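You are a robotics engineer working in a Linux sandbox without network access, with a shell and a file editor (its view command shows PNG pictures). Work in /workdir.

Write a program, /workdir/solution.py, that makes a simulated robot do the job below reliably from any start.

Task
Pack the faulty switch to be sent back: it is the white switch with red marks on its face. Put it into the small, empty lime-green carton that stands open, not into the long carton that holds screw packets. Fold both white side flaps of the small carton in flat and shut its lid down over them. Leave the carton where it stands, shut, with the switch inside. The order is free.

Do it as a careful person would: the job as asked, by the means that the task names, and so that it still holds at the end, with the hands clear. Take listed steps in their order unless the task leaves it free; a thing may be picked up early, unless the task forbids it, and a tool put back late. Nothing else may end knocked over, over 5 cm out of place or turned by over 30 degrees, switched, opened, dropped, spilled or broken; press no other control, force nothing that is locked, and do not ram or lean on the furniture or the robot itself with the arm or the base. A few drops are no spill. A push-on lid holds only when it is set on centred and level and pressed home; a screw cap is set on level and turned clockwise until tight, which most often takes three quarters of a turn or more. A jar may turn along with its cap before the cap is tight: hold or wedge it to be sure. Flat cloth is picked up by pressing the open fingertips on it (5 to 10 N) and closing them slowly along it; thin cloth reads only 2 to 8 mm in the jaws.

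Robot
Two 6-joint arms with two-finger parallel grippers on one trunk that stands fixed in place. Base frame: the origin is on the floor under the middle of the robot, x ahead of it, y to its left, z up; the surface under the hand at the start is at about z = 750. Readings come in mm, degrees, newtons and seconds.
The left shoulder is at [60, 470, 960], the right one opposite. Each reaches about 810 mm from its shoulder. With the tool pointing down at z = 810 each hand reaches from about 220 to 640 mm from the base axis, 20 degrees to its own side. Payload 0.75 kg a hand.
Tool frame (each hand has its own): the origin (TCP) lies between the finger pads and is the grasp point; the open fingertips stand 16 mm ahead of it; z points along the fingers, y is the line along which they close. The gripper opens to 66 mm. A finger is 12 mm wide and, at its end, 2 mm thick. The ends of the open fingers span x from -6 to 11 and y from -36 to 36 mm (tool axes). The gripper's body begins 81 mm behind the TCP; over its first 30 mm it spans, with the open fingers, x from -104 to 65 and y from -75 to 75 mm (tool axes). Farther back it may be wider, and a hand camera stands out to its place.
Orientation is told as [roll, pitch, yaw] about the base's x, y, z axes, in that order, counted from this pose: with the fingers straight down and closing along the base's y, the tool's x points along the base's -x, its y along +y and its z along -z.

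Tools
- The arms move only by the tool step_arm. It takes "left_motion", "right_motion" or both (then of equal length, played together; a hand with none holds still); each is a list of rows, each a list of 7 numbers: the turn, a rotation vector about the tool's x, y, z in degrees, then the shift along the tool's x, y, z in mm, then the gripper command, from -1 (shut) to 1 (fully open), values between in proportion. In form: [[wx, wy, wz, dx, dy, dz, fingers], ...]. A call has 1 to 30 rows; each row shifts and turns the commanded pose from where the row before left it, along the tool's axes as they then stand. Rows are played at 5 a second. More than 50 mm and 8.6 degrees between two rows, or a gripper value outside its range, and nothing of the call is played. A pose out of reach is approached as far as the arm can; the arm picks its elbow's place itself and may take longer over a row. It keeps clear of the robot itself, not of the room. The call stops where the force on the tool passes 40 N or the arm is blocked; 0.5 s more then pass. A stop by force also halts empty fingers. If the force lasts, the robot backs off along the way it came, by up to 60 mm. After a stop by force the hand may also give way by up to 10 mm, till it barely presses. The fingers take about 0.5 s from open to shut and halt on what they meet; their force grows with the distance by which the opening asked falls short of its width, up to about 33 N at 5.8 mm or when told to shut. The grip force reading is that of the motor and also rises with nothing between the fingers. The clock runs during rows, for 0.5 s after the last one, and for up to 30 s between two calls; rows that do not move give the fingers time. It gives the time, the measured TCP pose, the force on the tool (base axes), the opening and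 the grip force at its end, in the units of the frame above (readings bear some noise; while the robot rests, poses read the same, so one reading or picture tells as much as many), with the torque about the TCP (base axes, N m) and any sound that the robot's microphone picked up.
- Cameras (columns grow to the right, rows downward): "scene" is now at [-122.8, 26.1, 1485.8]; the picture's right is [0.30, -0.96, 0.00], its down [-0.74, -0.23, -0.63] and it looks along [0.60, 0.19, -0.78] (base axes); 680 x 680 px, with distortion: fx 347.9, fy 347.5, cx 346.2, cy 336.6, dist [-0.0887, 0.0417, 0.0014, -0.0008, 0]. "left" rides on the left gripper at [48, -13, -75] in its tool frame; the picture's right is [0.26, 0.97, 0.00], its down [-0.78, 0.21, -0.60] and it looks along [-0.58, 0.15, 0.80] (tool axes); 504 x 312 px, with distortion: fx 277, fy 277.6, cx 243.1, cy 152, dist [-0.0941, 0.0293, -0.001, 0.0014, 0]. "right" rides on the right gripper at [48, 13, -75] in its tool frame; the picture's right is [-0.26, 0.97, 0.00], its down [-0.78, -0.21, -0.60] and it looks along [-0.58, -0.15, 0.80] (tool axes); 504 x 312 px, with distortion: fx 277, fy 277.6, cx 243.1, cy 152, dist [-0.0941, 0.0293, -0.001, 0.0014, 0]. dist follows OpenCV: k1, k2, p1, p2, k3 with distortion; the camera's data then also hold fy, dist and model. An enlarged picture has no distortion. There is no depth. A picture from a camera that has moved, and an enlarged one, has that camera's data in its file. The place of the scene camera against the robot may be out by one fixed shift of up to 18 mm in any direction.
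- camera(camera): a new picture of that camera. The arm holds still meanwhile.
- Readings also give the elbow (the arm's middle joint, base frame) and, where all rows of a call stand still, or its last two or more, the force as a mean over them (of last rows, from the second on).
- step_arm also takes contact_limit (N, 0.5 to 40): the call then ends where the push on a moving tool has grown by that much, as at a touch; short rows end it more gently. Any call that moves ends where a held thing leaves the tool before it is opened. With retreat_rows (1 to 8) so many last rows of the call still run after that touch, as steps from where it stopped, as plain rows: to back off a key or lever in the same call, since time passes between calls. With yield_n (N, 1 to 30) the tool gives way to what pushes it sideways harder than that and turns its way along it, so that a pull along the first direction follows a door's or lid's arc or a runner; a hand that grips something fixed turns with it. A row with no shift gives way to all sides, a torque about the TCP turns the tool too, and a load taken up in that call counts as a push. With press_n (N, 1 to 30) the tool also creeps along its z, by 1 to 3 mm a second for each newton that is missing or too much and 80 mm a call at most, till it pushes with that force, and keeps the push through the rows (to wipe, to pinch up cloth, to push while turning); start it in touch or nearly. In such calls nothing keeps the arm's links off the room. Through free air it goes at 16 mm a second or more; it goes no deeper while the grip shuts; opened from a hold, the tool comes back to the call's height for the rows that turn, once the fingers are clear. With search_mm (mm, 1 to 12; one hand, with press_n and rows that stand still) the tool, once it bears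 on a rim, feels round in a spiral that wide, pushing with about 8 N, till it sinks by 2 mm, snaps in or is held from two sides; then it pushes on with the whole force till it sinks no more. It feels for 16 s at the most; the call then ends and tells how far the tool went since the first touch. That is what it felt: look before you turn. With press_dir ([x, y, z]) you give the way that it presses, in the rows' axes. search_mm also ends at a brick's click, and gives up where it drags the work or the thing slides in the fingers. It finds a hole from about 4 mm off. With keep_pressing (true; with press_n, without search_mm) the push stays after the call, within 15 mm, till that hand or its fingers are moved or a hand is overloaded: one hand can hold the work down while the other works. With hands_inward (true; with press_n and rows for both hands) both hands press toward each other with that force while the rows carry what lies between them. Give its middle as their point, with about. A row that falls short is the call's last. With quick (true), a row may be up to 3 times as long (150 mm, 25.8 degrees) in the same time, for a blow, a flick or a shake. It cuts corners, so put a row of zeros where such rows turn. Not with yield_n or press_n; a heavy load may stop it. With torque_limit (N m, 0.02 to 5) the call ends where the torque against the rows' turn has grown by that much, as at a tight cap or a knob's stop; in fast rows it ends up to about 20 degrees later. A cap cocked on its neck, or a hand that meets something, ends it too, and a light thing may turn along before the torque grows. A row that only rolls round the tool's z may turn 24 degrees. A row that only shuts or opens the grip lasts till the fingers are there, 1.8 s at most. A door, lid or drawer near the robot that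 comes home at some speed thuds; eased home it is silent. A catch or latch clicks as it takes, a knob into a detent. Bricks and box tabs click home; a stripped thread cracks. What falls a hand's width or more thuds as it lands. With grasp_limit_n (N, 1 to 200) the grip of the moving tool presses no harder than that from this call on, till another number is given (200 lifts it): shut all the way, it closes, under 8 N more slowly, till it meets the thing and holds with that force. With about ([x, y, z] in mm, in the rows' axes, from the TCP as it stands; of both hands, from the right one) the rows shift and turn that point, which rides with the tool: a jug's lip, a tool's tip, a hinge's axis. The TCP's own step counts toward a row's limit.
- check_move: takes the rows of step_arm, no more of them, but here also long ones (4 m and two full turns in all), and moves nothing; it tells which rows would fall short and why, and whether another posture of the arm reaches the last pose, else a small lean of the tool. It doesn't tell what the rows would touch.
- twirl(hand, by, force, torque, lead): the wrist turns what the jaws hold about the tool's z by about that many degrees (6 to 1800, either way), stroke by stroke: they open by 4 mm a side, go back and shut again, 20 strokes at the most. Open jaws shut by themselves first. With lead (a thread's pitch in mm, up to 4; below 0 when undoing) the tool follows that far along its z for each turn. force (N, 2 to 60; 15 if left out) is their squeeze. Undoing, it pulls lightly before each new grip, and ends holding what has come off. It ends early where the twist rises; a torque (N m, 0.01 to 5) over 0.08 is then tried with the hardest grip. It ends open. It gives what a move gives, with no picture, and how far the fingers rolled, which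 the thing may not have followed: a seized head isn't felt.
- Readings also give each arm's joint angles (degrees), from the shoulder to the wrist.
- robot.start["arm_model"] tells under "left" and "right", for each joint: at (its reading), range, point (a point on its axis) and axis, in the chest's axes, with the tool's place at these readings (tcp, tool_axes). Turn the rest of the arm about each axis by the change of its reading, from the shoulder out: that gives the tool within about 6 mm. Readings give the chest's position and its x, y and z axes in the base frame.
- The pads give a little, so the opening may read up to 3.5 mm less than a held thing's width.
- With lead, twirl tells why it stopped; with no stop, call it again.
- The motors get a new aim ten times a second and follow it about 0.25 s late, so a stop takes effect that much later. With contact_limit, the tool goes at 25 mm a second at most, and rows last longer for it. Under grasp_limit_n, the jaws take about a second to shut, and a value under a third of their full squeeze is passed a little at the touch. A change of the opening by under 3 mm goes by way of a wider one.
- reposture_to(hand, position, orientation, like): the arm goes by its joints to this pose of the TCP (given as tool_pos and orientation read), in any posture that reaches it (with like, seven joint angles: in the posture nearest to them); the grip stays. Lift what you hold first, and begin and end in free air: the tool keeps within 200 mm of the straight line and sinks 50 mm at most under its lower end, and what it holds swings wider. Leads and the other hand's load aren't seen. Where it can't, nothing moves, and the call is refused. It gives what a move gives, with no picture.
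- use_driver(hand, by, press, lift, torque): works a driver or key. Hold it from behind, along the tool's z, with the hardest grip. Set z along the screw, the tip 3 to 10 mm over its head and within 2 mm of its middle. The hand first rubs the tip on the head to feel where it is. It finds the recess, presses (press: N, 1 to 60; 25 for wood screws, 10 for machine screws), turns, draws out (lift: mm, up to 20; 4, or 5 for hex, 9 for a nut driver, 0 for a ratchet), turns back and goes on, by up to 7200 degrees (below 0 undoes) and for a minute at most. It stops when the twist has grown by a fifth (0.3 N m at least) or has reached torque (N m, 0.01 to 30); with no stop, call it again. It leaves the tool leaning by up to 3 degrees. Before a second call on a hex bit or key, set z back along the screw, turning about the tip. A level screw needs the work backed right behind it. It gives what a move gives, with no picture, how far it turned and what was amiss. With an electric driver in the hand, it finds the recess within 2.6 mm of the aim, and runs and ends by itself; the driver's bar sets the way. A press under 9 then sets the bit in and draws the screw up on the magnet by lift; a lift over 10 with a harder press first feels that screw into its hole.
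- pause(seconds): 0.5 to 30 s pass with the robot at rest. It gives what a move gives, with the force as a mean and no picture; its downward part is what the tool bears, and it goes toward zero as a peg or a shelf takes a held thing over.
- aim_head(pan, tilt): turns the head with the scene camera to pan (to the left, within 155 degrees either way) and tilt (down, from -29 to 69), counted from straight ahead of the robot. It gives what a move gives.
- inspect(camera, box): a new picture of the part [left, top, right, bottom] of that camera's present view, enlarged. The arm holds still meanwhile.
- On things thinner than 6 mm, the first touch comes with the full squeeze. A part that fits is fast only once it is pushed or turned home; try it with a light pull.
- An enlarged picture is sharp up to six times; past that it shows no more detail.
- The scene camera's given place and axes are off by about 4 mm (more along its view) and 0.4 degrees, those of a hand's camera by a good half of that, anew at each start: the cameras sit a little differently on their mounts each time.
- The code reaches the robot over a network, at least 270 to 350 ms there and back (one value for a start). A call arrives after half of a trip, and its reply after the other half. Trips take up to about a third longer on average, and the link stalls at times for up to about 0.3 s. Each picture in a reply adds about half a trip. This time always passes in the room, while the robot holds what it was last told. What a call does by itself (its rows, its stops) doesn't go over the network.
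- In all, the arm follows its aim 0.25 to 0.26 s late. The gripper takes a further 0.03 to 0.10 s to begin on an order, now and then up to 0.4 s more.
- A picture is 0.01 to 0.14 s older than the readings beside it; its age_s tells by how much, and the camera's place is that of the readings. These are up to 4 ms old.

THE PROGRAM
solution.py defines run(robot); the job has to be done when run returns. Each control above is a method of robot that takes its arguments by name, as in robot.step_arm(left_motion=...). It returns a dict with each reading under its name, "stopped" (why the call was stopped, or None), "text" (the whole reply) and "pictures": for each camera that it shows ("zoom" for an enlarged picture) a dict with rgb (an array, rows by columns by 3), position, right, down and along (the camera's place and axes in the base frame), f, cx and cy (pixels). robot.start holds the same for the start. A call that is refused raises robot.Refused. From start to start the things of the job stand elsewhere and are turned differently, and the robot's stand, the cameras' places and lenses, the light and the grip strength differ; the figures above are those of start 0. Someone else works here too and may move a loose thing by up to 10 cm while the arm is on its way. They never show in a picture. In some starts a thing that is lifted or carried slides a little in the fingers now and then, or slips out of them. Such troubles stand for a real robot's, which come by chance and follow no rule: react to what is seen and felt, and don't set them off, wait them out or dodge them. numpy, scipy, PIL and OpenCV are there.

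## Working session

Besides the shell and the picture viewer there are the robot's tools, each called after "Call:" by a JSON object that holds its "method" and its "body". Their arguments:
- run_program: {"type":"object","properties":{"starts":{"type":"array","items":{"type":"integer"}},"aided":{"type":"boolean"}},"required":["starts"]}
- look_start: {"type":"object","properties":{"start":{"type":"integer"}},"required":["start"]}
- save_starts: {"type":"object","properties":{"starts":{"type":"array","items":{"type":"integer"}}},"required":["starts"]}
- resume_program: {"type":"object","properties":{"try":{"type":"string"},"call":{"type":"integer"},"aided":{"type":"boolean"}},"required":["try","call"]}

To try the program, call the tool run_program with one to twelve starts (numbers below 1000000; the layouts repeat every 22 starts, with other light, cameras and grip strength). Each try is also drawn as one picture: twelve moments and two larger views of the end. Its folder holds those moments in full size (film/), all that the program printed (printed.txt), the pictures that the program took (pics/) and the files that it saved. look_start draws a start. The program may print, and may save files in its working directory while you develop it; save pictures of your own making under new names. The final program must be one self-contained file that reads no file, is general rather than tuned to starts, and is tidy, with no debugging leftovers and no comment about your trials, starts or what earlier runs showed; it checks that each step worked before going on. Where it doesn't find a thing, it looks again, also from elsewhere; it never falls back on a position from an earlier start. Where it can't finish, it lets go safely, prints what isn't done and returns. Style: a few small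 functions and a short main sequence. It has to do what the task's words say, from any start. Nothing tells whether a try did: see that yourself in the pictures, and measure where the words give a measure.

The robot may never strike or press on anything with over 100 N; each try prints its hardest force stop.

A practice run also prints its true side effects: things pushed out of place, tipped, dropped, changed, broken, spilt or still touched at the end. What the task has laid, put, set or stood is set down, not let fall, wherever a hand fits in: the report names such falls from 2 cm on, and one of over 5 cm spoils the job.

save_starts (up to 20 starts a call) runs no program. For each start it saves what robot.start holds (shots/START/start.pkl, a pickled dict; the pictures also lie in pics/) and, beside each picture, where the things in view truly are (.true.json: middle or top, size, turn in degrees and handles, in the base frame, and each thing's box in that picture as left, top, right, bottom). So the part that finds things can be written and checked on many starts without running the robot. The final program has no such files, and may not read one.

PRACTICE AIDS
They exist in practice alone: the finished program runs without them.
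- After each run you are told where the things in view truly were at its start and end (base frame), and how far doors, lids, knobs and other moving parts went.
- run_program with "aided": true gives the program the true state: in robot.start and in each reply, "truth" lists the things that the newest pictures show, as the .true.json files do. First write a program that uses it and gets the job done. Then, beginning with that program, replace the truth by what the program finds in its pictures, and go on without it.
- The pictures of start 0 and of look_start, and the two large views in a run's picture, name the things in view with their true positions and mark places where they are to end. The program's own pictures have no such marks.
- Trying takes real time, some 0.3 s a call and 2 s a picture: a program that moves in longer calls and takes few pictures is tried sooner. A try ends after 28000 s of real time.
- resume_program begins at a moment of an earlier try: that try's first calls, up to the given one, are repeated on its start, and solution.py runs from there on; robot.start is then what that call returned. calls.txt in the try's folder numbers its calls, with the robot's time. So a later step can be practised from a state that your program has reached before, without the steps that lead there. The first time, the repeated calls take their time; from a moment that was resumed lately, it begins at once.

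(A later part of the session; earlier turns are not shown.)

```bash
cd /workdir && cat src/c_arm.py src/d_plan.py
```

```text
# ---------------------------------------------------------------- moving

DOWN = np.diag([-1.0, 1.0, -1.0])
TIP_AHEAD_OF_TCP, TIP_AHEAD_OF_WRIST = 16.0, 216.0
FULL_OPENING = 66.0
WRIST_REACH, LINK_LENGTH, FOREARM_RADIUS = 592.0, 303.0, 38.0
SAFE_Z = TABLE + 220
JOINT_LAG = np.array([[-0.3, 0.2], [-1.8, 0.7], [0, 0], [-0.8, 0.4], [-0.2, 0.2], [-0.2, 0.3], [-0.3, 0.3]])


def hand_axes(pose):
    return rotation([pose[4], -pose[3], 0]) @ rotation(pose[5] * UP) @ DOWN


def moved(pose, shift):
    return pose + np.r_[shift, 0, 0, 0]


def drawn_back(pose, rise):
    """The pose after backing off along the fingers until their tips are that much higher."""
    fingers = hand_axes(pose)[:, 2]
    return moved(pose, fingers * rise / fingers[2])


class Arm:
    """One arm, commanded in the frame of the pictures and with its joints' friction made up for."""

    def __init__(self, robot, side):
        self.robot, self.side = robot, side
        self.model = robot.start["arm_model"][side]
        self.chest = np.array(robot.start["chest position"])
        self.shoulder = self.chest + self.model["point"][1]
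        self.reading = robot.start
        self.order = self.read()
        self.opening = self.gap
        self.lag = JOINT_LAG.copy()
        self.misses = 0
        self.shift, self.twist, self.sighted = np.zeros(3), np.eye(3), False

    @property
    def gap(self):
        return self.reading[self.side + "_finger_gap"]

    @property
    def upthrust(self):
        return self.reading[self.side + "_ft_force"][2]

    @property
    def joints(self):
        return np.array(self.reading[self.side + "_joint angles"])

    @property
    def holds(self):
        return self.opening == 0 and 10 < self.gap < 33

    def azimuth(self, point):
        return bearing(point[:3] - self.shoulder)

    def distance(self, point):
        return np.linalg.norm((point[:3] - self.shoulder)[:2])

    def read(self):
        """TCP and tool axes as the motors tell them."""
        turn = Rotation.from_euler("xyz", self.reading[self.side + "_orientation"], degrees=True)
        return np.array(self.reading[self.side + "_tool_pos"], float), turn.as_matrix() @ DOWN

    def twist_at(self, point):
        swing = rotation(self.azimuth(point) * UP)
        return swing @ self.twist @ swing.T

    def as_read(self, pose):
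        """What the motors tell when the hand truly has this pose."""
        axes = self.twist_at(pose).T @ hand_axes(pose)
        return pose[:3] - self.shift - TIP_AHEAD_OF_TCP * axes[:, 2], axes

    def pose(self):
        tcp, axes = self.read()
        tip = tcp + TIP_AHEAD_OF_TCP * axes[:, 2] + self.shift
        axes = self.twist_at(tip) @ axes
        lean = np.degrees(np.arccos(min(-axes[2, 2], 1))) * heading(bearing(axes[:, 2]))
        yaw = bearing(-rotation([-lean[1], lean[0], 0]) @ axes[:, 0])
        return np.r_[tip, lean[:2], self.yaw_near(tip, yaw)]

    def yaw_near(self, point, yaw):
        return self.azimuth(point) + wrap(yaw - self.azimuth(point))

    def wrist(self, pose):
        tcp, axes = self.as_read(pose)
        return tcp - (TIP_AHEAD_OF_WRIST - TIP_AHEAD_OF_TCP) * axes[:, 2]

    def reaches(self, pose):
        return 190 < np.linalg.norm(self.wrist(pose) - self.shoulder) < WRIST_REACH

    def forearm(self, pose):
        """Points along the forearm, whose elbow stands up, for a pose in reach."""
        span = self.wrist(pose) - self.shoulder
        upward = UP - span * span[2] / (span @ span)
        elbow = span / 2 + upward * np.sqrt((LINK_LENGTH ** 2 - span @ span / 4) / (upward @ upward))
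        return self.shoulder + self.shift + np.linspace(span, elbow, 8)

    def stretched(self, pose, offset=(0, 0, 0)):
        """The pose shifted along the tool's axes, with as much more outward lean as the arm needs."""
        def leant(lean):
            turned = pose + np.r_[0, 0, 0, lean * heading(self.azimuth(pose))[:2], 0]
            return moved(turned, hand_axes(turned) @ offset)

        return next(filter(self.reaches, map(leant, range(60))), leant(0))

    def hovering(self, pose, back):
        """The pose drawn back, and a little aside so that the hand camera sees where the tips will be."""
        return self.stretched(pose, (0.25 * (back - 15), 0, -back))

    def jacobian(self, joints):
        """Shift and turn of the tool for a degree of each joint."""
        turn, origin, lines = np.eye(3), self.chest, []
        for axis, point, change in zip(self.model["axis"], self.model["point"], joints - self.model["at"]):
            lines.append((turn @ axis, turn @ point + origin))
            turn = turn @ rotation(np.multiply(axis, change))
            origin = lines[-1][1] - turn @ point
        tcp = turn @ self.model["tcp"] + origin
        return np.array([np.r_[np.radians(np.cross(axis, tcp - point)), axis] for axis, point in lines]).T

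    def joint_change(self, joints, start, end):
        return np.linalg.pinv(self.jacobian(joints)) @ np.r_[end[0] - start[0], turn_between(start[1], end[1])]

    def send(self, rows):
        try:
            self.reading = self.robot.step_arm(**{self.side + "_motion": rows})
        except self.robot.Refused as refusal:
            raise Trouble(f"a move of the {self.side} arm was refused: {refusal}") from refusal
        if self.reading["stopped"]:
            note("play", self, None)
            self.order = self.read()
            raise Trouble(f"the {self.side} arm was {self.reading['stopped']}")

    def led(self, joints, aim, lead):
        """The aim with each joint that much farther on."""
        extra = self.jacobian(joints) @ lead
        return aim[0] + extra[:3], rotation(extra[3:]) @ aim[1]

    def play(self, poses, touching=False):
        """Go through these poses, each joint led by what it lags in the way that it goes."""
        joints, last = self.joints, self.read()
        lead, rows = self.joint_change(joints, last, self.order), []
        for pose in poses:
            aim = self.as_read(self.stretched(pose))
            change = np.clip(self.joint_change(joints, last, aim), -15, 15)
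            joints, last = joints + change, aim
            lead = np.clip(lead + 6 * change, *self.lag.T)
            rows += self.rows_to(*self.led(joints, aim, lead))
        for first in range(0, len(rows), 30):
            self.send(rows[first:first + 30])
            note("play", self, poses[-1])
        held_back = self.miss(poses[-1]) > (40 if touching else 20)
        if held_back or "out of reach" in self.reading["text"]:
            note("short", self.reading["text"][-400:])
            self.order = self.led(self.joints, self.read(), lead)
        elif not touching:
            behind = self.joint_change(self.joints, self.read(), self.order)
            self.lag += 0.6 * (self.lag == lead[:, None]) * (behind - lead)[:, None]
            self.lag = np.sort(np.clip(self.lag, JOINT_LAG - 1, JOINT_LAG + 1))
        if held_back:
            raise Trouble(f"the {self.side} arm was held back")

    def rows_to(self, tcp, axes):
        start, facing = self.order
        turn = facing.T @ turn_between(facing, axes)
        count = int(max(np.linalg.norm(tcp - start) / 48, np.linalg.norm(turn) / 8.4)) + 1
        self.order = tcp, axes
        fingers = np.clip(2 * self.opening / FULL_OPENING - 1, -1, 1)
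        return [np.r_[turn / count, (facing @ rotation(turn * i / count)).T @ (tcp - start) / count, fingers].tolist()
                for i in range(count)]

    def miss(self, pose):
        return np.linalg.norm(self.pose()[:3] - pose[:3])

    def move(self, *waypoints, step=30.0, rows=24, within=None, touching=False):
        """Go through the waypoints, a call every so many rows, and settle within that many mm."""
        path = [self.pose()]
        for pose in waypoints:
            change = pose - path[-1]
            count = int(max(np.linalg.norm(change[:3]) / step, np.linalg.norm(change[3:]) / 7)) + 1
            path += list(np.linspace(path[-1], pose, count + 1)[1:])
        for first in range(1, len(path), rows):
            self.play(path[first:first + rows], touching)
        for _ in range(3):
            if within and self.miss(path[-1]) > within:
                self.play([path[-1]] * 2)

    def press(self, pose):
        """Step down to the pose and somewhat beyond; tells whether the hand came to bear on something."""
        firm = max(self.upthrust, 8) + 12
        for height in np.arange(7.5, -18, -2.5):
            before = self.pose()[2]
            self.play([moved(pose, height * UP)], touching=True)
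            if self.upthrust > firm or self.pose()[2] > max(pose[2] + height + 4.5, before - 1):
                self.play([self.pose()], touching=True)
                return True
        return False

    def rise(self):
        """Back off along the fingers to a height from which the hand clears everything."""
        pose = self.pose()
        if pose[2] < SAFE_Z - 20:
            self.move(drawn_back(pose, SAFE_Z - pose[2]), step=20)

    def travel(self, pose, within=None):
        """Go to a pose over everything, coming down along the fingers."""
        self.rise()
        self.move(drawn_back(pose, max(SAFE_Z - pose[2], 0)), pose, within=within)

    def park(self):
        pose = np.r_[self.shoulder[:2] + [290, 0], SAFE_Z + 90, 0, 0, 0]
        if self.miss(pose) > 25:
            self.travel(pose)

    def grip(self, opening):
        self.opening = opening
        self.send(self.rows_to(*self.order) * 4)
        note("grip", self, None)

    def look(self):
        """The hand camera's view, with what the fingers cover marked as hidden."""
        view = View(self.robot.camera(camera=self.side)["pictures"][self.side])
        pose = self.pose()
        twist = self.twist_at(pose)
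        view.position = pose[:3] + twist @ (view.position + self.shift - pose[:3])
        view.axes = twist @ view.axes
        outline = [(x, self.gap / 2 + y, z) for xs, ys, z in (((-5, 11), (-2, 4), 2), ((-29, 29), (0, 28), -62))
                   for x, y in product(xs, ys)]
        for side in (-1, 1):
            pixels = view.project(pose[:3] + np.multiply(outline, [1, side, 1]) @ hand_axes(pose).T)
            cv2.fillConvexPoly(view.hidden, cv2.convexHull(pixels.astype(np.int32)), 1)
        return view

    def sight(self, carton):
        """Learn from the hand camera's view of the carton how far off the motors' readings are."""
        self.opening = FULL_OPENING
        for back, height, aside in ((150, 260, 0), (190, 300, 12), (190, 300, -12)):
            out = np.clip(self.distance(carton.origin) - back, 200, 510) * heading(self.azimuth(carton.origin) + aside)
            tip = np.r_[self.shoulder[:2] + out[:2], TABLE + height]
            self.travel(np.r_[tip, 0, 0, bearing(carton.origin - tip)])
            guesses = [replace(carton, origin=carton.origin + shift) for shift in product((-12, 12), repeat=3)]
            seen = locate_carton(self.look(), [carton] + guesses, (15, 2, 1.5))
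            if seen:
                break
        else:
            raise Trouble(f"the {self.side} hand's camera does not see the carton")
        tip = self.pose()[:3]
        shift, turn = carton.world(seen.local(tip)) - tip, turn_between(seen.axes, carton.axes)
        note("sight", self.side, self.shift, shift, turn)
        gain, limit = (0.5, 18) if self.sighted else (1, 50)
        self.sighted = max(np.linalg.norm(shift), 3.5 * np.linalg.norm(turn)) < limit
        if not self.sighted:
            raise Trouble("the carton has been moved")
        self.shift = self.shift + gain * shift
        self.twist = rotation(gain * turn @ rotation(self.azimuth(tip) * UP)) @ self.twist


# ---------------------------------------------------------------- choosing poses

GRASP_OPENING, RELEASE_OPENING = 46.0, 38.0
RELAY_COST = 50.0


@dataclass(frozen=True)
class Route:
    """The poses in which an arm takes the switch and lets it go."""
    cost: float = np.inf
    arm: Arm = None
    grasp: np.ndarray = None
    release: np.ndarray = None


@cache
def swept_boxes(opening):
    """Corners of boxes round the way that hand and switch come down, in tool axes from the tips."""
    half = opening / 2
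    parts = [(-11, 11, half + 11, 0), (-20, 17, half + 19, -26), (-28, 28, half + 27, -46),
             (-25, 25, 76, -91), (20, 66, 26, -86), (-113, -20, 24, -114), (-37, 37, 33, -114)]
    parts += [(rear + 20, front + 20, width, end - 55) for rear, front, width, end in parts] + [(-36, 36, 14, 5)]
    boxes = np.array([[(rear, -width, -500), (front, width, end)] for rear, front, width, end in parts])
    return boxes[:, 0], boxes[:, 1]


def clearance(arm, pose, opening, surface):
    """How near hand and forearm come to the carton's surface on their way down to this pose."""
    points = ((surface - pose[:3]) @ hand_axes(pose))[:, None]
    hand = np.linalg.norm(points - np.clip(points, *swept_boxes(opening)), axis=2).min()
    forearm = np.linalg.norm(surface[:, None] - arm.forearm(pose), axis=2).min() - FOREARM_RADIUS
    return min(hand, forearm)


def workable(arm, options, opening, carton):
    """Those (cost, pose) options that are in reach and keep off the carton, the close ones at a price."""
    surface, kept = carton.surface(), []
    for cost, pose in options:
        roll = abs(pose[5] - arm.azimuth(pose))
        if roll < 155 and arm.reaches(pose) and (room := clearance(arm, pose, opening, surface)) > 8:
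            kept.append((cost + 0.04 * roll + 2 * max(0, 26 - room), pose))
    return kept


def grasps(arm, switch, carton):
    """Ways to put the fingers either side of the switch: leaning along or across it, or off its middle."""
    options = []
    for flip, along, across, offset in product((0, 180), range(-35, 36, 5), range(-12, 13, 4), (-12, 0, 12)):
        yaw = arm.yaw_near(switch.foot, switch.yaw + flip)
        lean = along * heading(yaw) + across * heading(yaw + 90)
        pose = np.r_[switch.foot + offset * heading(yaw) + (SWITCH_HEIGHT - 3) * UP, lean[:2], yaw]
        cost = 0.6 * abs(along) + 2 * abs(across) + abs(offset) + 30 * arm.misses
        options.append((cost, drawn_back(pose, 7 - SWITCH_HEIGHT)))
    return workable(arm, options, GRASP_OPENING, carton)


def releases(arm, places, carton):
    """Ways to bring the fingertips down on these (cost, foot, yaw) places."""
    options = []
    for cost, foot, yaw in places:
        leans = [size * heading(arm.azimuth(foot) + way) for size in (10, 20, 30) for way in range(0, 360, 45)]
        options += [(cost + 0.2 * np.linalg.norm(lean), np.r_[foot + 3 * UP, lean[:2], arm.yaw_near(foot, yaw + flip)])
                    for lean in leans + [np.zeros(3)] for flip in (0, 180)]
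    return workable(arm, options, RELEASE_OPENING, carton)


def lean_in_hand(pose):
    return pose[3:5] @ heading(pose[5])[:2], pose[3:5] @ heading(pose[5] + 90)[:2]


def cheapest(arm, taking, leaving):
    """The best pair of grasp and release; the switch should come down nearly level."""
    best = Route()
    if leaving:
        along, across = np.array([lean_in_hand(pose) for _, pose in leaving]).T
        costs = np.array([cost for cost, _ in leaving]) + np.where(abs(across) < 21, 0.6 * abs(across), np.inf)
        for cost, grasp in taking:
            pitch = abs(along - lean_in_hand(grasp)[0])
            totals = cost + costs + np.where(pitch < 25, 0.8 * pitch, np.inf)
            i = totals.argmin()
            if totals[i] < best.cost:
                best = Route(totals[i], arm, grasp, moved(leaving[i][1], (0.4 * pitch[i] + 0.2 * abs(across[i])) * UP))
    return best


def places_in(carton):
    return [(0.05 * abs(x), carton.world([x, y, 2]), bearing(carton.axes[:, 0]) + yaw)
            for x, y, yaw in product(range(-50, 51, 25), (-20, 0, 15), range(0, 180, 18))]


def bare_spots(arms, view, carton):
    """Bare spots of the table that both arms reach, no nearer to its edge than the carton is."""
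    spots, surface = [], carton.surface()
    nearest_x = carton.panels()[0, :, 0].min() + 35
    for x, y in product(np.arange(nearest_x, 460, 25), range(-175, 176, 25)):
        foot = np.array([x, y, TABLE])
        patch = view.from_above(foot - 45, foot + 45, TABLE, 0.25).reshape(-1, 3)
        far = max(arm.distance(foot) for arm in arms)
        room = np.linalg.norm((surface - foot)[:, :2], axis=1).min()
        if far < 650 and room > 60 and np.ptp(patch, axis=0).max() < 60:
            spots.append((max(0, far - 560) + max(0, 130 - room), foot))
    return [foot for _, foot in sorted(spots, key=lambda spot: spot[0])[:8]]


def choose_route(arms, switch, carton, view):
    """The best way into the carton: with one hand, or else by a spot where the other takes over."""
    taking = {arm: grasps(arm, switch, carton) for arm in arms}
    leaving = {arm: releases(arm, places_in(carton), carton) for arm in arms}
    routes = [cheapest(arm, taking[arm], leaving[arm]) for arm in arms]
    for first, second in (arms, arms[::-1]):
        if min(route.cost for route in routes) > RELAY_COST and taking[first] and leaving[second]:
            places = []
            for foot, yaw in product(bare_spots(arms, view, carton), range(0, 180, 30)):
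                onward = cheapest(second, grasps(second, Switch(foot, yaw), carton), leaving[second])
                places += [(RELAY_COST + onward.cost, foot, yaw)] if onward.arm else []
            routes.append(cheapest(first, taking[first], releases(first, places, carton)))
    note("routes", *[(round(r.cost, 1), r.arm.side, r.grasp.round(), r.release.round()) for r in routes if r.arm])
    return min(routes, key=lambda route: route.cost)


def fold_path(arm, carton, part):
    """Poses of the open hand that sweep a panel from open to flat with the inside of one finger.

    While the panel leans out, the finger lifts its edge, sliding up it so that friction helps
    and the light carton stays put; past upright the fingertip pushes its face round.
    """
    hinge = HINGES[part]
    outward = carton.axes @ hinge.side
    yaws = [arm.yaw_near(carton.origin, bearing(outward) + turn) for turn in (90, -90)]
    yaw = min(yaws, key=lambda yaw: abs(yaw - arm.azimuth(carton.origin)))
    aside = -FULL_OPENING / 2 * heading(yaw + 90) @ outward
    middle = np.array([0, 0 if part == LID else -5, 0])

    def finger_at(point, depth, lean):
        return arm.stretched(np.r_[carton.world(middle + point), -lean * outward[:2], yaw], (0, aside, depth))

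    start = max(carton.angles[part], 110)
    path = [finger_at(hinge.point(start, hinge.length) + 12 * hinge.side, 20 + 0.24 * hinge.length, 8)]
    for angle, share in zip(np.linspace(start, 90, 6), (0.14, 0.095, 0.055, 0.03, 0.01, 0)):
        path.append(finger_at(hinge.point(angle, hinge.length), 20 + share * hinge.length, 8))
    for angle in range(80, -1, -10):
        path.append(finger_at(hinge.point(angle, hinge.length - 22, 1), 0, 4 + angle / 22))
    return path
```

```bash
cd /workdir && cat src/e_job.py src/z_debug.py exp/fold_only.py lg.sh; diff -r src src_v2
```

```text
# ---------------------------------------------------------------- the job

def spot_switch(arm, near, radius, sized=False):
    switch = find_marked_plate(arm.look(), near - radius, near + radius, sized)
    note("spot", switch)
    return switch


def survey(arm, point):
    """Look down at a point of the table from high up with the hand camera."""
    arm.opening = FULL_OPENING
    outward = heading(arm.azimuth(point))
    tip = np.r_[point[:2], SAFE_Z] - max(70, arm.distance(point) - 560) * outward
    arm.travel(np.r_[tip, 0, 0, bearing(outward)])
    return spot_switch(arm, point, 220)


def take_turn(arms, arm):
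    """Get the other arm out of this one's way."""
    for other in arms:
        if other is not arm:
            other.park()
    return arm


def nearest(arms, *points):
    return take_turn(arms, min(arms, key=lambda arm: max(arm.distance(point) for point in points)))


def find_switch(head, arms):
    """Look with the scene camera, then with the hand cameras where the carton hides the table."""
    switch, middle = head.find_switch(), head.carton.origin
    for point in [middle + 190 * heading(angle) for angle in (-45, 0, -90, 45, 90)] + [middle]:
        switch = switch or survey(nearest(arms, point), point)
    if not switch:
        raise Trouble("the switch with the red marks was not found")
    return switch


def line_up(arm, switch, grasp):
    """Hover closer and closer over the switch; gives the grasp as the hand camera corrects it."""
    arm.travel(arm.hovering(grasp, 85), within=4)
    for look in range(4):
        seen = spot_switch(arm, switch.foot, 130, sized=True)
        change = seen and np.r_[seen.foot - switch.foot, 0, 0, wrap(seen.yaw - switch.yaw, 180)]
        if not seen or np.linalg.norm(change) > 30:
            raise Trouble("the switch is no longer where it was")
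        switch, grasp = seen, grasp + change
        if look and np.linalg.norm(change) < 4:
            break
        arm.move(arm.hovering(grasp, 45), step=20, within=3)
    return grasp


def pick_up(arm, switch, grasp):
    """Grip the switch as low as the table allows; gives the grasp as it was made."""
    arm.misses += 1
    arm.opening = GRASP_OPENING
    grasp = line_up(arm, switch, grasp)
    arm.move(drawn_back(grasp, 15), step=10, within=3)
    arm.press(grasp)
    arm.grip(0)
    if not arm.holds:
        arm.grip(GRASP_OPENING)
        raise Trouble("the fingers missed the switch")
    arm.misses = 0
    return grasp


def set_down(arm, pose):
    """Lower the held switch until it stands, let go and see where it is."""
    arm.travel(drawn_back(pose, 90), within=3)
    arm.move(drawn_back(pose, 15), step=12, within=5)
    if not arm.press(pose):
        raise Trouble("the switch met nothing to stand on")
    arm.grip(RELEASE_OPENING)
    arm.move(drawn_back(pose, 15), arm.hovering(pose, 95), step=12)
    arm.grip(FULL_OPENING)
    return spot_switch(arm, pose[:3], 110)


def carry(head, arm, grasp, release):
    """Take the held switch to its place, minding whether the carton still stands as it did."""
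    for _ in range(3):
        carton = head.carton
        try:
            arm.travel(drawn_back(release, SAFE_Z - release[2]))
            with suppress(Trouble):
                head.find_carton()
            if head.carton.apart(carton) < 10:
                return set_down(arm, release)
        except Trouble:
            if not arm.holds:
                raise
        release = cheapest(arm, [(0, grasp)], releases(arm, places_in(head.carton), head.carton)).release
        if release is None:
            break
    set_down(arm, grasp)
    raise Trouble("the switch could not be carried to the carton")


def pack_switch(head, arms):
    carton = head.find_carton()
    for arm in arms:
        if not arm.sighted:
            arm.sight(carton)
            arm.park()
    switch = None
    for _ in range(4):
        switch = switch or find_switch(head, arms)
        if head.carton.contains(switch.foot):
            return
        route = choose_route(arms, switch, head.carton, head.wide)
        if route.arm:
            arm = take_turn(arms, route.arm)
            switch = carry(head, arm, pick_up(arm, switch, route.grasp), route.release)
            arm.park()
            head.find_carton()
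        else:
            flap_in_the_way = int(head.carton.local(switch.foot)[0] > 0)
            fold(head, arms, flap_in_the_way)
    raise Trouble("the switch is still not in the carton")


def fold(head, arms, part):
    """Sweep a flap or the lid flat with the fingertips, and see that it stays so."""
    carton, hinge = head.find_carton(part), HINGES[part]
    if carton.is_flat(part):
        return
    arm = nearest(arms, *carton.world([hinge.point(angle, hinge.length) for angle in (140, 0)]))
    arm.sight(carton)
    *path, flat = fold_path(arm, carton, part)
    arm.travel(drawn_back(path[0], 70), within=3)
    arm.move(path[0], step=12)
    arm.move(*path[1:], step=8, rows=5)
    arm.move(moved(flat, 10 * UP), step=6, touching=True)
    if not arm.press(flat):
        raise Trouble(f"the fingers missed {hinge.name}")
    head.carton = carton.opened(part, 0)
    arm.park()
    if not head.find_carton(part).is_flat(part):
        raise Trouble(f"{hinge.name} does not lie flat")


def clear_hands(arms):
    for arm in arms:
        for _ in range(2):
            with suppress(Trouble):
                arm.park()


def persist(step, tries, head, arms, *details):
    """Do a step, beginning it afresh when it goes wrong; tells whether it got done."""
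    for _ in range(tries):
        try:
            step(head, arms, *details)
            return True
        except Trouble as trouble:
            print(f"Setback: {trouble}")
            note("trouble", trouble)
        finally:
            clear_hands(arms)
    return False


def run(robot):
    arms = [Arm(robot, side) for side in ("right", "left")]
    clear_hands(arms)
    head = Head(robot)
    if not persist(pack_switch, 6, head, arms):
        print("Not done: the switch is not in the carton, and the carton is not shut.")
        return
    for part, hinge in enumerate(HINGES):
        if not persist(fold, 3, head, arms, part):
            print(f"Not done: {hinge.name} is not folded flat, and the carton is not shut.")
            return
    print("Done: the switch is in the carton, with the flaps folded in and the lid shut.")


np.set_printoptions(precision=1, suppress=True, linewidth=250)
_LOG = open("log.txt", "w")
_N = [0]


def _truth(r):
    if "truth" not in r:
        return ""
    g = {x["name"]: x for x in r["truth"]}
    c, s = g.get("small lime carton", {}), g.get("red-crossed returned switch", {})
    return (f'T {c.get("centre")} {c.get("yaw")} {c.get("tilt")} '
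            f'{[g.get("small lime carton " + n, {}).get("now") for n in ("left flap", "right flap", "lid")]}'
            f' sw {s.get("centre")} {s.get("yaw")} {s.get("tilt")}').replace(".0", "").replace(",", "")


def note(kind, *a):
    import inspect
    if kind in ("play", "grip"):
        arm, pose = a
        r = arm.reading
        names = [f.function for f in inspect.stack()[2:7] if f.function not in ("move", "run", "_run", "<module>", "main")]
        out = [arm.side[0], r["time"], "<".join(names[:2]), arm.pose().round().astype(int), "err", (arm.pose() - pose)[:3] if pose is not None else "",
               "Fz", r[arm.side + "_ft_force"][2], "gap", arm.gap, r["stopped"] or "", r.get("heard", ""), _truth(r)]
    elif kind == "fit":
        view, support, seen, all_ = a
        out = [support, np.round(all_), None]
        if seen is not None:
            im = np.ascontiguousarray(view.rgb.astype(np.uint8))
            im[view.hidden > 0, 2] = 90
            for q in view.project(seen.panels()):
                cv2.polylines(im, [np.round(q).astype(np.int32)], True, (255, 0, 0), 1)
            _N[0] += 1
            cv2.imwrite(f"fit{_N[0]:02d}.png", im[..., ::-1])
            out = [_N[0], support, seen.origin, round(bearing(seen.axes[:, 0]), 1), np.array(seen.angles), np.round(all_)]
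    elif kind == "spot":
        out = [a[0].foot, round(a[0].yaw, 1)] if a[0] else [None]
    else:
        out = a
    print(kind, *out, file=_LOG, flush=True)


def run(robot):
    arms = [Arm(robot, side) for side in ("right", "left")]
    clear_hands(arms)
    head = Head(robot)
    head.find_carton()
    for part in range(3):
        persist(fold, 1, head, arms, part)
#!/bin/bash
# short view of logs
for d in "$@"; do echo "== $d"; grep -v "^play\|^grip" $d/log.txt | sed 's/\[[-0-9. inf]*\]$//' | cut -c1-170; grep "stopped" $d/log.txt | cut -c1-260; grep "^play" $d/log.txt | tail -1 | cut -c1-200; done
diff -r src/b_see.py src_v2/b_see.py
171c171
<     return carton if support > 45 else None
---
>     return carton if support > 12 else None
246c246,247
<         self.wide = None
---
>         robot.aim_head(pan=0, tilt=55)
>         self.wide = self.look()
253,254c254
<     def look(self, pan):
<         self.robot.aim_head(pan=pan, tilt=55)
---
>     def look(self):
264c264
<     def search_carton(self, shapes, pan):
---
>     def search_carton(self, shapes):
266c266
<         view, matches = self.look(pan), []
---
>         view, matches = self.look(), []
270c270
<             matches += match_carton(view, guesses, 36, 3)[:12]
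---
>             matches += match_carton(view, guesses, 36, 3)[:6]
279,280c279,280
<         for pan in (None, 0, 20, -20):
<             near = self.carton if pan is None else self.search_carton(shapes, pan)
---
>         for attempt in range(3):
>             near = self.search_carton(shapes) if first or attempt else self.carton
288,289c288
<                     angles = tuple(0 if seen.is_flat(i) else angle for i, angle in enumerate(seen.angles))
<                     self.carton = Carton(seen.origin - error, rotation(bearing(seen.axes[:, 0]) * UP), angles)
---
>                     self.carton = Carton(seen.origin - error, rotation(bearing(seen.axes[:, 0]) * UP), seen.angles)
diff -r src/c_arm.py src_v2/c_arm.py
45,48d44
<     def upthrust(self):
<         return self.reading[self.side + "_ft_force"][2]
< 
<     @property
101,105c97,100
<     def stretched(self, pose, offset=(0, 0, 0)):
<         """The pose shifted along the tool's axes, with as much more outward lean as the arm needs."""
<         def leant(lean):
<             turned = pose + np.r_[0, 0, 0, lean * heading(self.azimuth(pose))[:2], 0]
<             return moved(turned, hand_axes(turned) @ offset)
---
>     def leaning_out(self, pose):
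>         """The pose with more and more outward lean, which brings the wrist nearer."""
>         outward = np.r_[0, 0, 0, heading(self.azimuth(pose))[:2], 0]
>         return [pose + lean * outward for lean in range(60)]
107c102,103
<         return next(filter(self.reaches, map(leant, range(60))), leant(0))
---
>     def stretched(self, pose):
>         return next(filter(self.reaches, self.leaning_out(pose)), pose)
109c105
<     def hovering(self, pose, back):
---
>     def hovering(self, pose, rise):
111c107,109
<         return self.stretched(pose, (0.25 * (back - 15), 0, -back))
---
>         poses = [moved(drawn_back(leant, rise), 0.25 * np.clip(rise - 15, 0, 80) * hand_axes(leant)[:, 0])
>                  for leant in self.leaning_out(pose)]
>         return next(filter(self.reaches, poses), poses[0])
192d189
<         firm = max(self.upthrust, 8) + 12
196c193
<             if self.upthrust > firm or self.pose()[2] > max(pose[2] + height + 4.5, before - 1):
---
>             if self.pose()[2] > max(pose[2] + height + 4.5, before - 1):
243,244c240
<             guesses = [replace(carton, origin=carton.origin + shift) for shift in product((-12, 12), repeat=3)]
<             seen = locate_carton(self.look(), [carton] + guesses, (15, 2, 1.5))
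---
>             seen = locate_carton(self.look(), [carton], (15, 2, 1.5))
diff -r src/d_plan.py src_v2/d_plan.py
122c122
<     """Poses of the open hand that sweep a panel from open to flat with the inside of one finger.
---
>     """Poses of the shut fingers that sweep a panel from open to flat.
124,125c124,125
<     While the panel leans out, the finger lifts its edge, sliding up it so that friction helps
<     and the light carton stays put; past upright the fingertip pushes its face round.
---
>     While the panel leans out, the fingers' flank lifts its edge, sliding up it so that friction
>     helps and the light carton stays put; past upright their tips push its face round.
129,132c129,135
<     yaws = [arm.yaw_near(carton.origin, bearing(outward) + turn) for turn in (90, -90)]
<     yaw = min(yaws, key=lambda yaw: abs(yaw - arm.azimuth(carton.origin)))
<     aside = -FULL_OPENING / 2 * heading(yaw + 90) @ outward
<     middle = np.array([0, 0 if part == LID else -5, 0])
---
>     middle = np.array([0, 0 if part == LID else 5, 0])
>     start = max(carton.angles[part], 100)
>     edge = hinge.point(start, hinge.length)
>     yaw = arm.yaw_near(carton.world(edge), bearing(outward))
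>     flat_side_leads = abs(yaw - arm.azimuth(carton.world(edge))) < 125
>     yaw = yaw if flat_side_leads else arm.yaw_near(carton.world(edge), yaw + 180)
>     lean = -outward[:2] * (8 if flat_side_leads else 20)
134,135c137,139
<     def finger_at(point, depth, lean):
<         return arm.stretched(np.r_[carton.world(middle + point), -lean * outward[:2], yaw], (0, aside, depth))
---
>     def flank_at(point, depth):
>         pose = arm.stretched(np.r_[carton.world(middle + point - depth * UP), lean, yaw])
>         return drawn_back(moved(pose, depth * UP), -depth)
137,143c141,148
<     start = max(carton.angles[part], 110)
<     path = [finger_at(hinge.point(start, hinge.length) + 12 * hinge.side, 20 + 0.24 * hinge.length, 8)]
<     for angle, share in zip(np.linspace(start, 90, 6), (0.14, 0.095, 0.055, 0.03, 0.01, 0)):
<         path.append(finger_at(hinge.point(angle, hinge.length), 20 + share * hinge.length, 8))
<     for angle in range(80, -1, -10):
<         path.append(finger_at(hinge.point(angle, hinge.length - 22, 1), 0, 4 + angle / 22))
<     return path
---
>     path = [flank_at(edge + 32 * hinge.side, 38)]
>     for angle in np.linspace(start, 90, 6):
>         depth = np.interp(angle, (90, start), (20, 32))
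>         path.append(flank_at(hinge.point(angle, hinge.length) + 9 * hinge.side, depth))
>     for angle in range(80, 0, -10):
>         tip = hinge.point(angle, hinge.length - 20, 8 * angle / 90)
>         path.append(np.r_[carton.world(middle + tip), lean * angle / 90, yaw])
>     return path + [np.r_[carton.world(middle + hinge.point(0, hinge.length - 20)), 0, 0, yaw]]
diff -r src/e_job.py src_v2/e_job.py
42c42
<     arm.travel(arm.hovering(grasp, 85), within=4)
---
>     arm.travel(arm.hovering(grasp, 80), within=4)
51c51
<         arm.move(arm.hovering(grasp, 45), step=20, within=3)
---
>         arm.move(arm.hovering(grasp, 40), step=20, within=3)
61c61,62
<     arm.press(grasp)
---
>     arm.move(grasp, step=6, touching=True)
>     arm.press(moved(grasp, -8 * UP))
133c134,135
<     arm.travel(drawn_back(path[0], 70), within=3)
---
>     arm.opening = 0
>     arm.travel(drawn_back(path[0], 50), within=3)
```

```bash
cd /workdir; ls runs | tail -40; grep -n "fold" runs/013_start46/log.txt | tail -22 | cut -c1-230
```

```text
003_start0
003_start1
003_start3
004_start1
005_start1
006_start17
006_start7
007_start14
008_start7
009_start1
009_start14
009_start6
010_start21
010_start6
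010_start8
010_start9
011_start6
012_start28
012_start30
012_start31
012_start35
013_start36
013_start38
013_start40
013_start42
013_start44
013_start46
013_start48
013_start53
014_start45
014_start46
014_start48
215:play r 397.8 press<fold [ 287 -122  813    0    0   12] err [1.6 0.7 5.3] Fz 17.7 gap 0.0   T [320 -118 782] -78 0 [-0 -0 -0] sw [319 -120 760] -168 0
216:play r 398.9 press<fold [ 287 -122  813    1    0   12] err [ 0.4 -0.2 -0.1] Fz 11.4 gap 0.0   T [320 -118 782] -78 0 [-0 -0 -0] sw [319 -120 760] -168 0
225:play r 417.3 travel<fold [444 -90 949  -8  -2  13] err [ 0.7  0.6 -3.2] Fz -6.7 gap 0.0   T [320 -120 782] -78 0 [0 0 -0] sw [318 -122 760] -168 0
226:play r 418.6 travel<fold [444 -90 954  -8  -2  12] err [0.3 0.4 1.7] Fz 2.5 gap 0.0   T [320 -120 782] -78 0 [0 0 -0] sw [318 -122 760] -168 0
227:play r 420.5 fold<persist [436 -94 896  -8  -2  12] err [-0.9 -2.  -5.8] Fz 2.6 gap 0.0   T [320 -120 782] -78 0 [0 0 -0] sw [318 -122 760] -168 0
228:play r 422.4 fold<persist [ 411 -100  910   -8   -2   12] err [-0.3 -2.2 -1.1] Fz 2.5 gap 0.0   T [320 -120 782] -78 0 [0 0 -0] sw [318 -122 760] -168 0
229:play r 424.4 fold<persist [ 390 -103  923   -8   -2   12] err [ 0.7 -0.9  0.9] Fz 2.5 gap 0.0   T [320 -120 782] -78 0 [0 0 -0] sw [318 -122 760] -168 0
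230:play r 426.2 fold<persist [ 359 -109  919   -6   -1   12] err [-0.2 -0.4  1.1] Fz 1.5 gap 0.0   T [320 -120 782] -78 0 [0 0 -0] sw [318 -122 760] -168 0
231:play r 428.2 fold<persist [ 331 -116  903   -4   -1   12] err [ 0.5 -1.6 -0.3] Fz -0.9 gap 0.0   T [320 -120 782] -78 0 [0 0 -0] sw [318 -122 760] -168 0
232:play r 430.1 fold<persist [ 309 -120  883   -3   -1   12] err [ 0.7 -0.9  1.5] Fz -0.8 gap 0.0   T [320 -120 782] -78 0 [0 0 -0] sw [318 -122 760] -168 0
233:play r 431.9 fold<persist [ 292 -124  853   -1    0   12] err [ 0.4 -1.5 -0.9] Fz -1.0 gap 0.0   T [320 -120 782] -78 0 [0 0 -0] sw [318 -122 760] -168 0
234:play r 433.5 fold<persist [ 289 -125  835   -1    0   12] err [ 2.  -1.2  0.8] Fz 5.4 gap 0.0   T [320 -120 782] -78 0 [0 0 -0] sw [318 -122 760] -168 0
235:play r 434.7 fold<persist [ 286 -125  825    0    0   12] err [ 0.8 -0.9 -0.3] Fz 6.6 gap 0.0   T [320 -120 782] -78 0 [0 0 -0] sw [318 -122 760] -168 0
236:play r 435.8 press<fold [ 285 -126  822    0   -1   12] err [-0.1 -2.4 -1.3] Fz 0.7 gap 0.0   T [320 -120 782] -78 0 [0 0 -0] sw [318 -122 760] -168 0
237:play r 436.9 press<fold [ 287 -126  821    0    0   12] err [ 1.8 -2.   0.2] Fz 4.0 gap 0.0   T [320 -120 782] -78 0 [0 0 -0] sw [318 -122 760] -168 0
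238:play r 438.0 press<fold [ 285 -125  818    0    0   12] err [ 0.3 -0.9  0.2] Fz 5.1 gap 0.0   T [320 -120 782] -78 0 [0 0 -0] sw [318 -122 760] -168 0
239:play r 439.1 press<fold [ 287 -125  816    1    0   11] err [ 1.6 -1.2  1.1] Fz 4.1 gap 0.0   T [320 -120 782] -78 0 [0 0 -0] sw [318 -122 760] -168 0
240:play r 440.2 press<fold [ 287 -125  815    1    0   11] err [ 2.1 -0.9  1.7] Fz 5.0 gap 0.0   T [320 -120 782] -78 0 [0 0 -0] sw [318 -122 760] -168 0
241:play r 441.3 press<fold [ 287 -124  812    1    0   11] err [ 2.4 -0.3  1.9] Fz 6.8 gap 0.0   T [320 -120 782] -78 0 [0 0 -0] sw [318 -122 760] -168 0
242:play r 442.4 press<fold [ 287 -124  812    1    0   11] err [ 2.4 -0.2  4.2] Fz 11.2 gap 0.0   T [320 -120 782] -78 0 [0 0 -0] sw [318 -122 760] -168 0
243:play r 443.4 press<fold [ 288 -124  812    1    0   12] err [2.6 0.  6.6] Fz 17.9 gap 0.0   T [320 -119 782] -78 0 [-0 -0 -0] sw [318 -122 760] -168 0
244:play r 444.5 press<fold [ 288 -124  812    1    0   12] err [0.1 0.4 0.1] Fz 10.1 gap 0.0   T [320 -119 782] -78 0 [0 0 -0] sw [319 -122 760] -168 0
```

```bash
cd /workdir && ls runs/013_start46 runs/013_start46/film; ls start0/pics
```

```text
runs/013_start46:
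calls.txt
film
film.png
fit01.png
fit02.png
fit03.png
fit04.png
fit05.png
fit06.png
fit07.png
fit08.png
fit09.png
fit10.png
fit11.png
fit12.png
fit13.png
fit14.png
fit15.png
fit16.png
fit17.png
fit18.png
fit19.png
fit20.png
fit21.png
fit22.png
fit23.png
fit24.png
log.txt
pics
printed.txt
solution.py

runs/013_start46/film:
00_0s.png
01_15s.png
02_45s.png
03_78s.png
04_97s.png
05_144s.png
06_171s.png
07_217s.png
08_256s.png
09_322s.png
10_380s.png
11_452s.png
000_left.json
000_left.png
000_right.json
000_right.png
000_scene.json
000_scene.png
```

```bash
cd /workdir && grep -n "^play" runs/013_start46/log.txt | sed -n '140,172p' | cut -c1-190; for s in 36 38 40 42 44 48 53; do echo == $s; grep "^play.*fold<persist" runs/013_start$s/log.txt | tail -9 | head -6 | sed 's/fold<persist//; s/gap.*T /T /; s/sw.*//' ; done
```

```text
181:play r 343.8 press<fold [ 330 -117  820    0    0   14] err [ 2.5 -1.4  0.2] Fz 4.4 gap 0.0   T [319 -119 782] -78 0 [-0 -0 5.9] sw [318 -121 760] -168 0
182:play r 344.9 press<fold [ 327 -117  817    0    0   14] err [-0.3 -1.4 -0.9] Fz 5.4 gap 0.0   T [319 -119 782] -78 0 [-0 -0 2.9] sw [318 -121 760] -168 0
183:play r 345.9 press<fold [ 327 -117  816    0    0   14] err [-0.6 -1.5  0.7] Fz 4.2 gap 0.0   T [319 -119 782] -78 0 [-0 -0 2.2] sw [318 -121 760] -168 0
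184:play r 347.1 press<fold [ 327 -117  814    0    0   14] err [-0.4 -1.3  1.7] Fz 7.2 gap 0.0   T [319 -119 782] -78 0 [-0 -0 1.2] sw [318 -121 760] -168 0
185:play r 348.1 press<fold [ 327 -116  814    0    0   14] err [-0.3 -0.9  3.6] Fz 5.6 gap 0.0   T [319 -119 782] -78 0 [-0 -0 0.5] sw [318 -121 760] -168 0
186:play r 349.2 press<fold [ 328 -115  813    0    0   14] err [ 0.5 -0.   5.5] Fz 11.0 gap 0.0   T [320 -118 782] -78 0 [-0 -0 0.1] sw [319 -120 760] -168 0
187:play r 350.3 press<fold [ 328 -115  813    0    0   14] err [ 0.2  0.1 -0.2] Fz 5.3 gap 0.0   T [320 -118 782] -78 0 [-0 -0 -0] sw [319 -120 760] -168 0
188:play r 352.8 rise<travel [ 324 -116  967    0    0   15] err [-2.7  0.  -3.3] Fz -8.4 gap 0.0   T [320 -118 782] -78 0 [0 0 -0] sw [319 -120 760] -168 0
189:play r 356.6 travel<park [ 349 -469 1065    1    1    0] err [-1.1  1.5  4.9] Fz -9.0 gap 0.0   T [320 -118 782] -78 0 [0 0 -0] sw [319 -120 760] -168 0
193:play r 366.1 travel<sight [ 238 -235 1010    0    0   53] err [-0.8 -2.1 -0.3] Fz -4.3 gap 66.0   T [320 -118 782] -78 0 [0 0 -0] sw [319 -120 760] -168 0
196:play r 370.2 travel<fold [445 -89 949  -7  -2  12] err [ 1.4  0.1 -3.1] Fz -7.9 gap 0.0   T [320 -118 782] -78 0 [0 0 -0] sw [319 -120 760] -168 0
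197:play r 371.6 travel<fold [443 -90 944  -8  -3  12] err [-0.7 -1.  -7.9] Fz 7.2 gap 0.0   T [320 -118 782] -78 0 [0 0 -0] sw [319 -120 760] -168 0
198:play r 372.9 travel<fold [445 -86 949  -8  -1  12] err [ 1.6  2.5 -3. ] Fz 6.0 gap 0.0   T [320 -118 782] -78 0 [0 0 -0] sw [319 -120 760] -168 0
199:play r 374.2 travel<fold [443 -89 951  -8  -2  12] err [-0.7  0.  -1.3] Fz -3.7 gap 0.0   T [320 -118 782] -78 0 [0 0 -0] sw [319 -120 760] -168 0
200:play r 376.0 fold<persist [437 -91 902  -8  -2  12] err [ 0.6 -1.1  0. ] Fz 1.4 gap 0.0   T [320 -118 782] -78 0 [0 0 -0] sw [319 -120 760] -168 0
201:play r 378.0 fold<persist [408 -98 914  -8  -2  12] err [ 0.7 -1.1  0.5] Fz 2.8 gap 0.0   T [320 -118 782] -78 0 [0 0 -0] sw [319 -120 760] -168 0
202:play r 379.9 fold<persist [ 385 -101  924   -7   -1   12] err [1.2 0.1 2. ] Fz 2.6 gap 0.0   T [320 -118 782] -78 0 [0 0 -0] sw [319 -120 760] -168 0
203:play r 381.8 fold<persist [ 353 -108  916   -5   -1   12] err [-0.3 -0.6  0.9] Fz 0.8 gap 0.0   T [320 -118 782] -78 0 [0 0 -0] sw [319 -120 760] -168 0
204:play r 383.6 fold<persist [ 326 -116  901   -4   -1   12] err [ 0.3 -1.8  1.2] Fz -0.1 gap 0.0   T [320 -118 782] -78 0 [0 0 -0] sw [319 -120 760] -168 0
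205:play r 385.6 fold<persist [ 305 -118  878   -3   -1   12] err [0.9 0.1 2.2] Fz 0.4 gap 0.0   T [320 -118 782] -78 0 [0 0 -0] sw [319 -120 760] -168 0
206:play r 387.5 fold<persist [ 292 -123  848   -1   -1   12] err [ 1.5 -1.5  0.8] Fz 5.2 gap 0.0   T [320 -118 782] -78 0 [0 0 -0] sw [319 -120 760] -168 0
207:play r 388.8 fold<persist [ 289 -123  835   -1    0   12] err [ 2.4 -1.5  0.8] Fz 6.2 gap 0.0   T [320 -118 782] -78 0 [0 0 -0] sw [319 -120 760] -168 0
208:play r 390.1 fold<persist [ 286 -123  825    0    0   12] err [ 1.  -1.1 -0.2] Fz 5.7 gap 0.0   T [320 -118 782] -78 0 [0 0 -0] sw [319 -120 760] -168 0
209:play r 391.2 press<fold [ 286 -123  823    0    0   12] err [ 0.7 -1.  -0.3] Fz 6.4 gap 0.0   T [320 -118 782] -78 0 [0 0 -0] sw [319 -120 760] -168 0
210:play r 392.4 press<fold [ 285 -124  819    0    0   12] err [ 0.1 -1.4 -1.1] Fz 5.8 gap 0.0   T [320 -118 782] -78 0 [0 0 -0] sw [319 -120 760] -168 0
211:play r 393.5 press<fold [ 287 -123  817    0    0   12] err [ 1.6 -0.7 -0.7] Fz 3.0 gap 0.0   T [320 -118 782] -78 0 [0 0 -0] sw [319 -120 760] -168 0
212:play r 394.6 press<fold [ 286 -123  814    0    0   12] err [ 1.1 -0.8 -1.4] Fz 2.8 gap 0.0   T [320 -118 782] -78 0 [0 0 -0] sw [319 -120 760] -168 0
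213:play r 395.6 press<fold [ 286 -122  814    0    0   12] err [1.2 0.5 0.7] Fz 8.3 gap 0.0   T [320 -118 782] -78 0 [-0 -0 -0] sw [319 -121 760] -168 0
214:play r 396.7 press<fold [ 286 -122  813    0    0   12] err [1.2 0.4 2.9] Fz 15.6 gap 0.0   T [320 -118 782] -78 0 [-0 -0 -0] sw [319 -121 760] -168 0
215:play r 397.8 press<fold [ 287 -122  813    0    0   12] err [1.6 0.7 5.3] Fz 17.7 gap 0.0   T [320 -118 782] -78 0 [-0 -0 -0] sw [319 -120 760] -168 0
216:play r 398.9 press<fold [ 287 -122  813    1    0   12] err [ 0.4 -0.2 -0.1] Fz 11.4 gap 0.0   T [320 -118 782] -78 0 [-0 -0 -0] sw [319 -120 760] -168 0
217:play r 401.4 rise<travel [ 284 -122  969    1    0   12] err [-1.2  1.1 -1.1] Fz -8.6 gap 0.0   T [320 -120 782] -78 0 [0 0 -0] sw [318 -122 760] -168 0
218:play r 405.3 travel<park [ 353 -469 1064    1    1    0] err [2.9 1.  4.2] Fz -9.1 gap 0.0   T [320 -120 782] -78 0 [0 0 -0] sw [318 -122 760] -168 0
== 36
play l 286.3  [440 342 904  -5  -6  51] err [ 0.6  0.1 -2.4] Fz -3.9 T [350 253 782] -39 0 [-0 -0 114.3] 
play l 288.2  [424 321 917  -5  -6  51] err [ 2.5  0.3 -1.1] Fz -2.9 T [350 252 782] -39 0 [-0 -0 101.7] 
play l 290.1  [405 297 923  -4  -6  51] err [ 1.6 -0.9  1.7] Fz 0.0 T [350 252 782] -39 0 [-0 -0 87.1] 
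play l 292.3  [384 275 915  -4  -4  51] err [0.  1.2 0.4] Fz -0.1 T [350 252 782] -39 0 [-0 -0 70] 
play l 294.1  [366 253 899  -3  -4  51] err [ 0.1  0.7 -0.3] Fz 6.2 T [350 252 782] -39 0 [-0 -0 51.9] 
play l 296.0  [351 236 875  -2  -3  51] err [-0.3  1.2 -1.4] Fz 7.2 T [350 252 782] -39 0 [-0 -0 33.8] 
== 38
play l 279.3  [435 154 893  -8   0   3] err [ 0.6  0.2 -5.6] Fz -1.2 T [297 157 782] -86 0 [-0 -0 115.1] 
play l 281.2  [400 151 915  -8   0   3] err [ 0.1 -0.5 -1.2] Fz 0.2 T [297 157 782] -86 0 [-0 -0 98.6] 
play l 283.1  [368 150 922  -7   0   3] err [0.7 0.3 0.2] Fz 0.0 T [297 157 782] -86 0 [-0 -0 82.6] 
play l 284.9  [336 149 915  -6   0   3] err [-0.   0.2  0.2] Fz 0.2 T [297 157 782] -86 0 [-0 -0 64.1] 
play l 286.8  [308 148 901  -4   0   3] err [0.4 0.9 1. ] Fz -1.9 T [297 157 782] -86 0 [-0 -0 46.8] 
play l 288.6  [285 146 877  -3   0   3] err [-0.3  0.5  0.6] Fz -1.4 T [297 157 782] -86 0 [-0 -0 28.9] 
== 40
play l 306.4  [ 258   41  906    6    5 -137] err [ 0.9 -1.3  0. ] Fz -2.2 T [341 129 782] 133 0 [-0 -0 111.4] 
play l 308.3  [ 279   63  918    6    5 -137] err [ 0.6  0.4 -0.1] Fz -1.3 T [341 129 782] 133 0 [-0 -0 97.4] 
play l 310.2  [ 300   82  923    6    5 -137] err [-0.8 -0.4  1.9] Fz 0.0 T [341 129 782] 133 0 [-0 -0 83.9] 
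play l 312.1  [ 323  104  916    4    4 -137] err [-0.4  0.4  0.9] Fz -2.6 T [341 129 782] 133 0 [-0 -0 66.7] 
play l 314.0  [ 343  123  900    3    3 -137] err [-1.2  0.1 -0. ] Fz 6.0 T [341 129 782] 133 0 [-0 -0 49.8] 
play l 315.9  [ 360  138  875    2    2 -137] err [ 0.2  0.4 -0.9] Fz 5.9 T [341 129 782] 133 0 [-0 -0 32.3] 
== 42
play l 214.7  [ 227   -1  907    7    3 -158] err [ 0.7 -0.8  0.7] Fz -8.6 T [346 56 782] 112 0 [-0 -0 110.3] 
play l 216.5  [ 252   10  920    7    3 -158] err [-0.2 -0.4  1.7] Fz -7.4 T [346 56 782] 112 0 [-0 -0 97.2] 
play l 218.4  [ 279   20  924    7    2 -158] err [-0.4 -1.6  2.6] Fz -1.4 T [346 56 782] 112 0 [-0 -0 83.3] 
play l 220.3  [ 308   34  915    5    2 -158] err [-0.   0.3 -0. ] Fz 1.1 T [346 56 782] 112 0 [-0 -0 65.3] 
play l 222.2  [ 334   45  899    4    2 -157] err [-0.7  0.8 -0.9] Fz 0.0 T [346 56 782] 112 0 [-0 -0 47.6] 
play l 224.0  [ 355   53  876    3    1 -158] err [-0.1 -0.3 -0.2] Fz 4.1 T [346 56 782] 112 0 [-0 -0 30.9] 
== 44
play l 211.5  [280 254 905  20  -4 -12] err [-0.3  1.1 -0.6] Fz -3.3 T [395 217 784] 76 1 [-0 -0 113.9] 
play l 213.3  [309 248 917  20  -4 -13] err [ 0.4  1.1 -1.4] Fz -3.9 T [395 217 784] 76 1 [-0 -0 99.6] 
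play l 215.2  [339 239 921  17  -4 -13] err [ 0.1 -0.4 -0.1] Fz -3.5 T [395 216 784] 77 1 [-0 -0 84.1] 
play l 217.1  [369 233 912  14  -3 -13] err [-0.6 -0.3 -0.3] Fz -2.0 T [395 216 784] 77 1 [-0 -0 66.9] 
play l 219.0  [396 226 896  10  -2 -13] err [ 0.4 -1.   0.5] Fz -2.7 T [395 216 784] 77 1 [-0 -0 49.2] 
play l 220.9  [416 222 870   7  -1 -13] err [ 0.1  0.2 -0.5] Fz -2.0 T [395 217 784] 77 1 [-0 -0 31.1] 
== 48
play l 212.7  [450  85 905  -5  -6  54] err [ 0.8  1.5 -0.9] Fz -5.4 T [379 -22 782] -36 0 [-0 -0 111.4] 
play l 214.7  [432  59 917  -5  -6  54] err [-0.4 -0.6 -0.9] Fz -4.3 T [379 -22 782] -36 0 [-0 -0 96.9] 
play l 216.6  [415  36 921  -4  -6  54] err [-0.   0.1 -0.7] Fz -5.6 T [379 -22 782] -36 0 [-0 -0 82.6] 
play l 218.6  [396  11 914  -3  -5  54] err [-0.7 -0.3 -1.4] Fz 0.7 T [379 -22 782] -36 0 [-0 -0 64.9] 
play l 220.5  [381 -12 899  -2  -5  54] err [ 0.4  0.  -0.3] Fz -6.0 T [379 -22 782] -36 0 [-0 -0 48.3] 
play l 222.4  [368 -30 872   0  -5  54] err [ 0.5  0.3 -4.4] Fz 1.0 T [379 -22 782] -36 0 [0 0 29.6] 
== 53
play l 231.3  [440 125 900  -2   8 -75] err [-0.2  0.9 -2.3] Fz 1.4 T [410 247 782] -165 0 [-0 -0 111.9] 
play l 233.3  [432 152 915  -2   8 -75] err [-1.  -0.2 -0.5] Fz 0.6 T [410 247 782] -165 0 [-0 -0 98.8] 
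play l 235.1  [425 181 922  -2   7 -75] err [-0.9 -0.3  0.6] Fz 1.0 T [410 247 782] -165 0 [-0 -0 84.5] 
play l 237.0  [418 212 919  -1   6 -75] err [0.5 1.  1.6] Fz 1.1 T [410 247 782] -165 0 [-0 -0 68.4] 
play l 238.9  [411 239 905  -1   4 -75] err [0.3 0.3 2. ] Fz -0.2 T [410 247 782] -165 0 [-0 -0 52.5] 
play l 240.8  [404 261 882  -1   3 -75] err [ 0.2 -0.5  0.9] Fz -0.4 T [410 247 782] -165 0 [-0 -0 36.2] 
```

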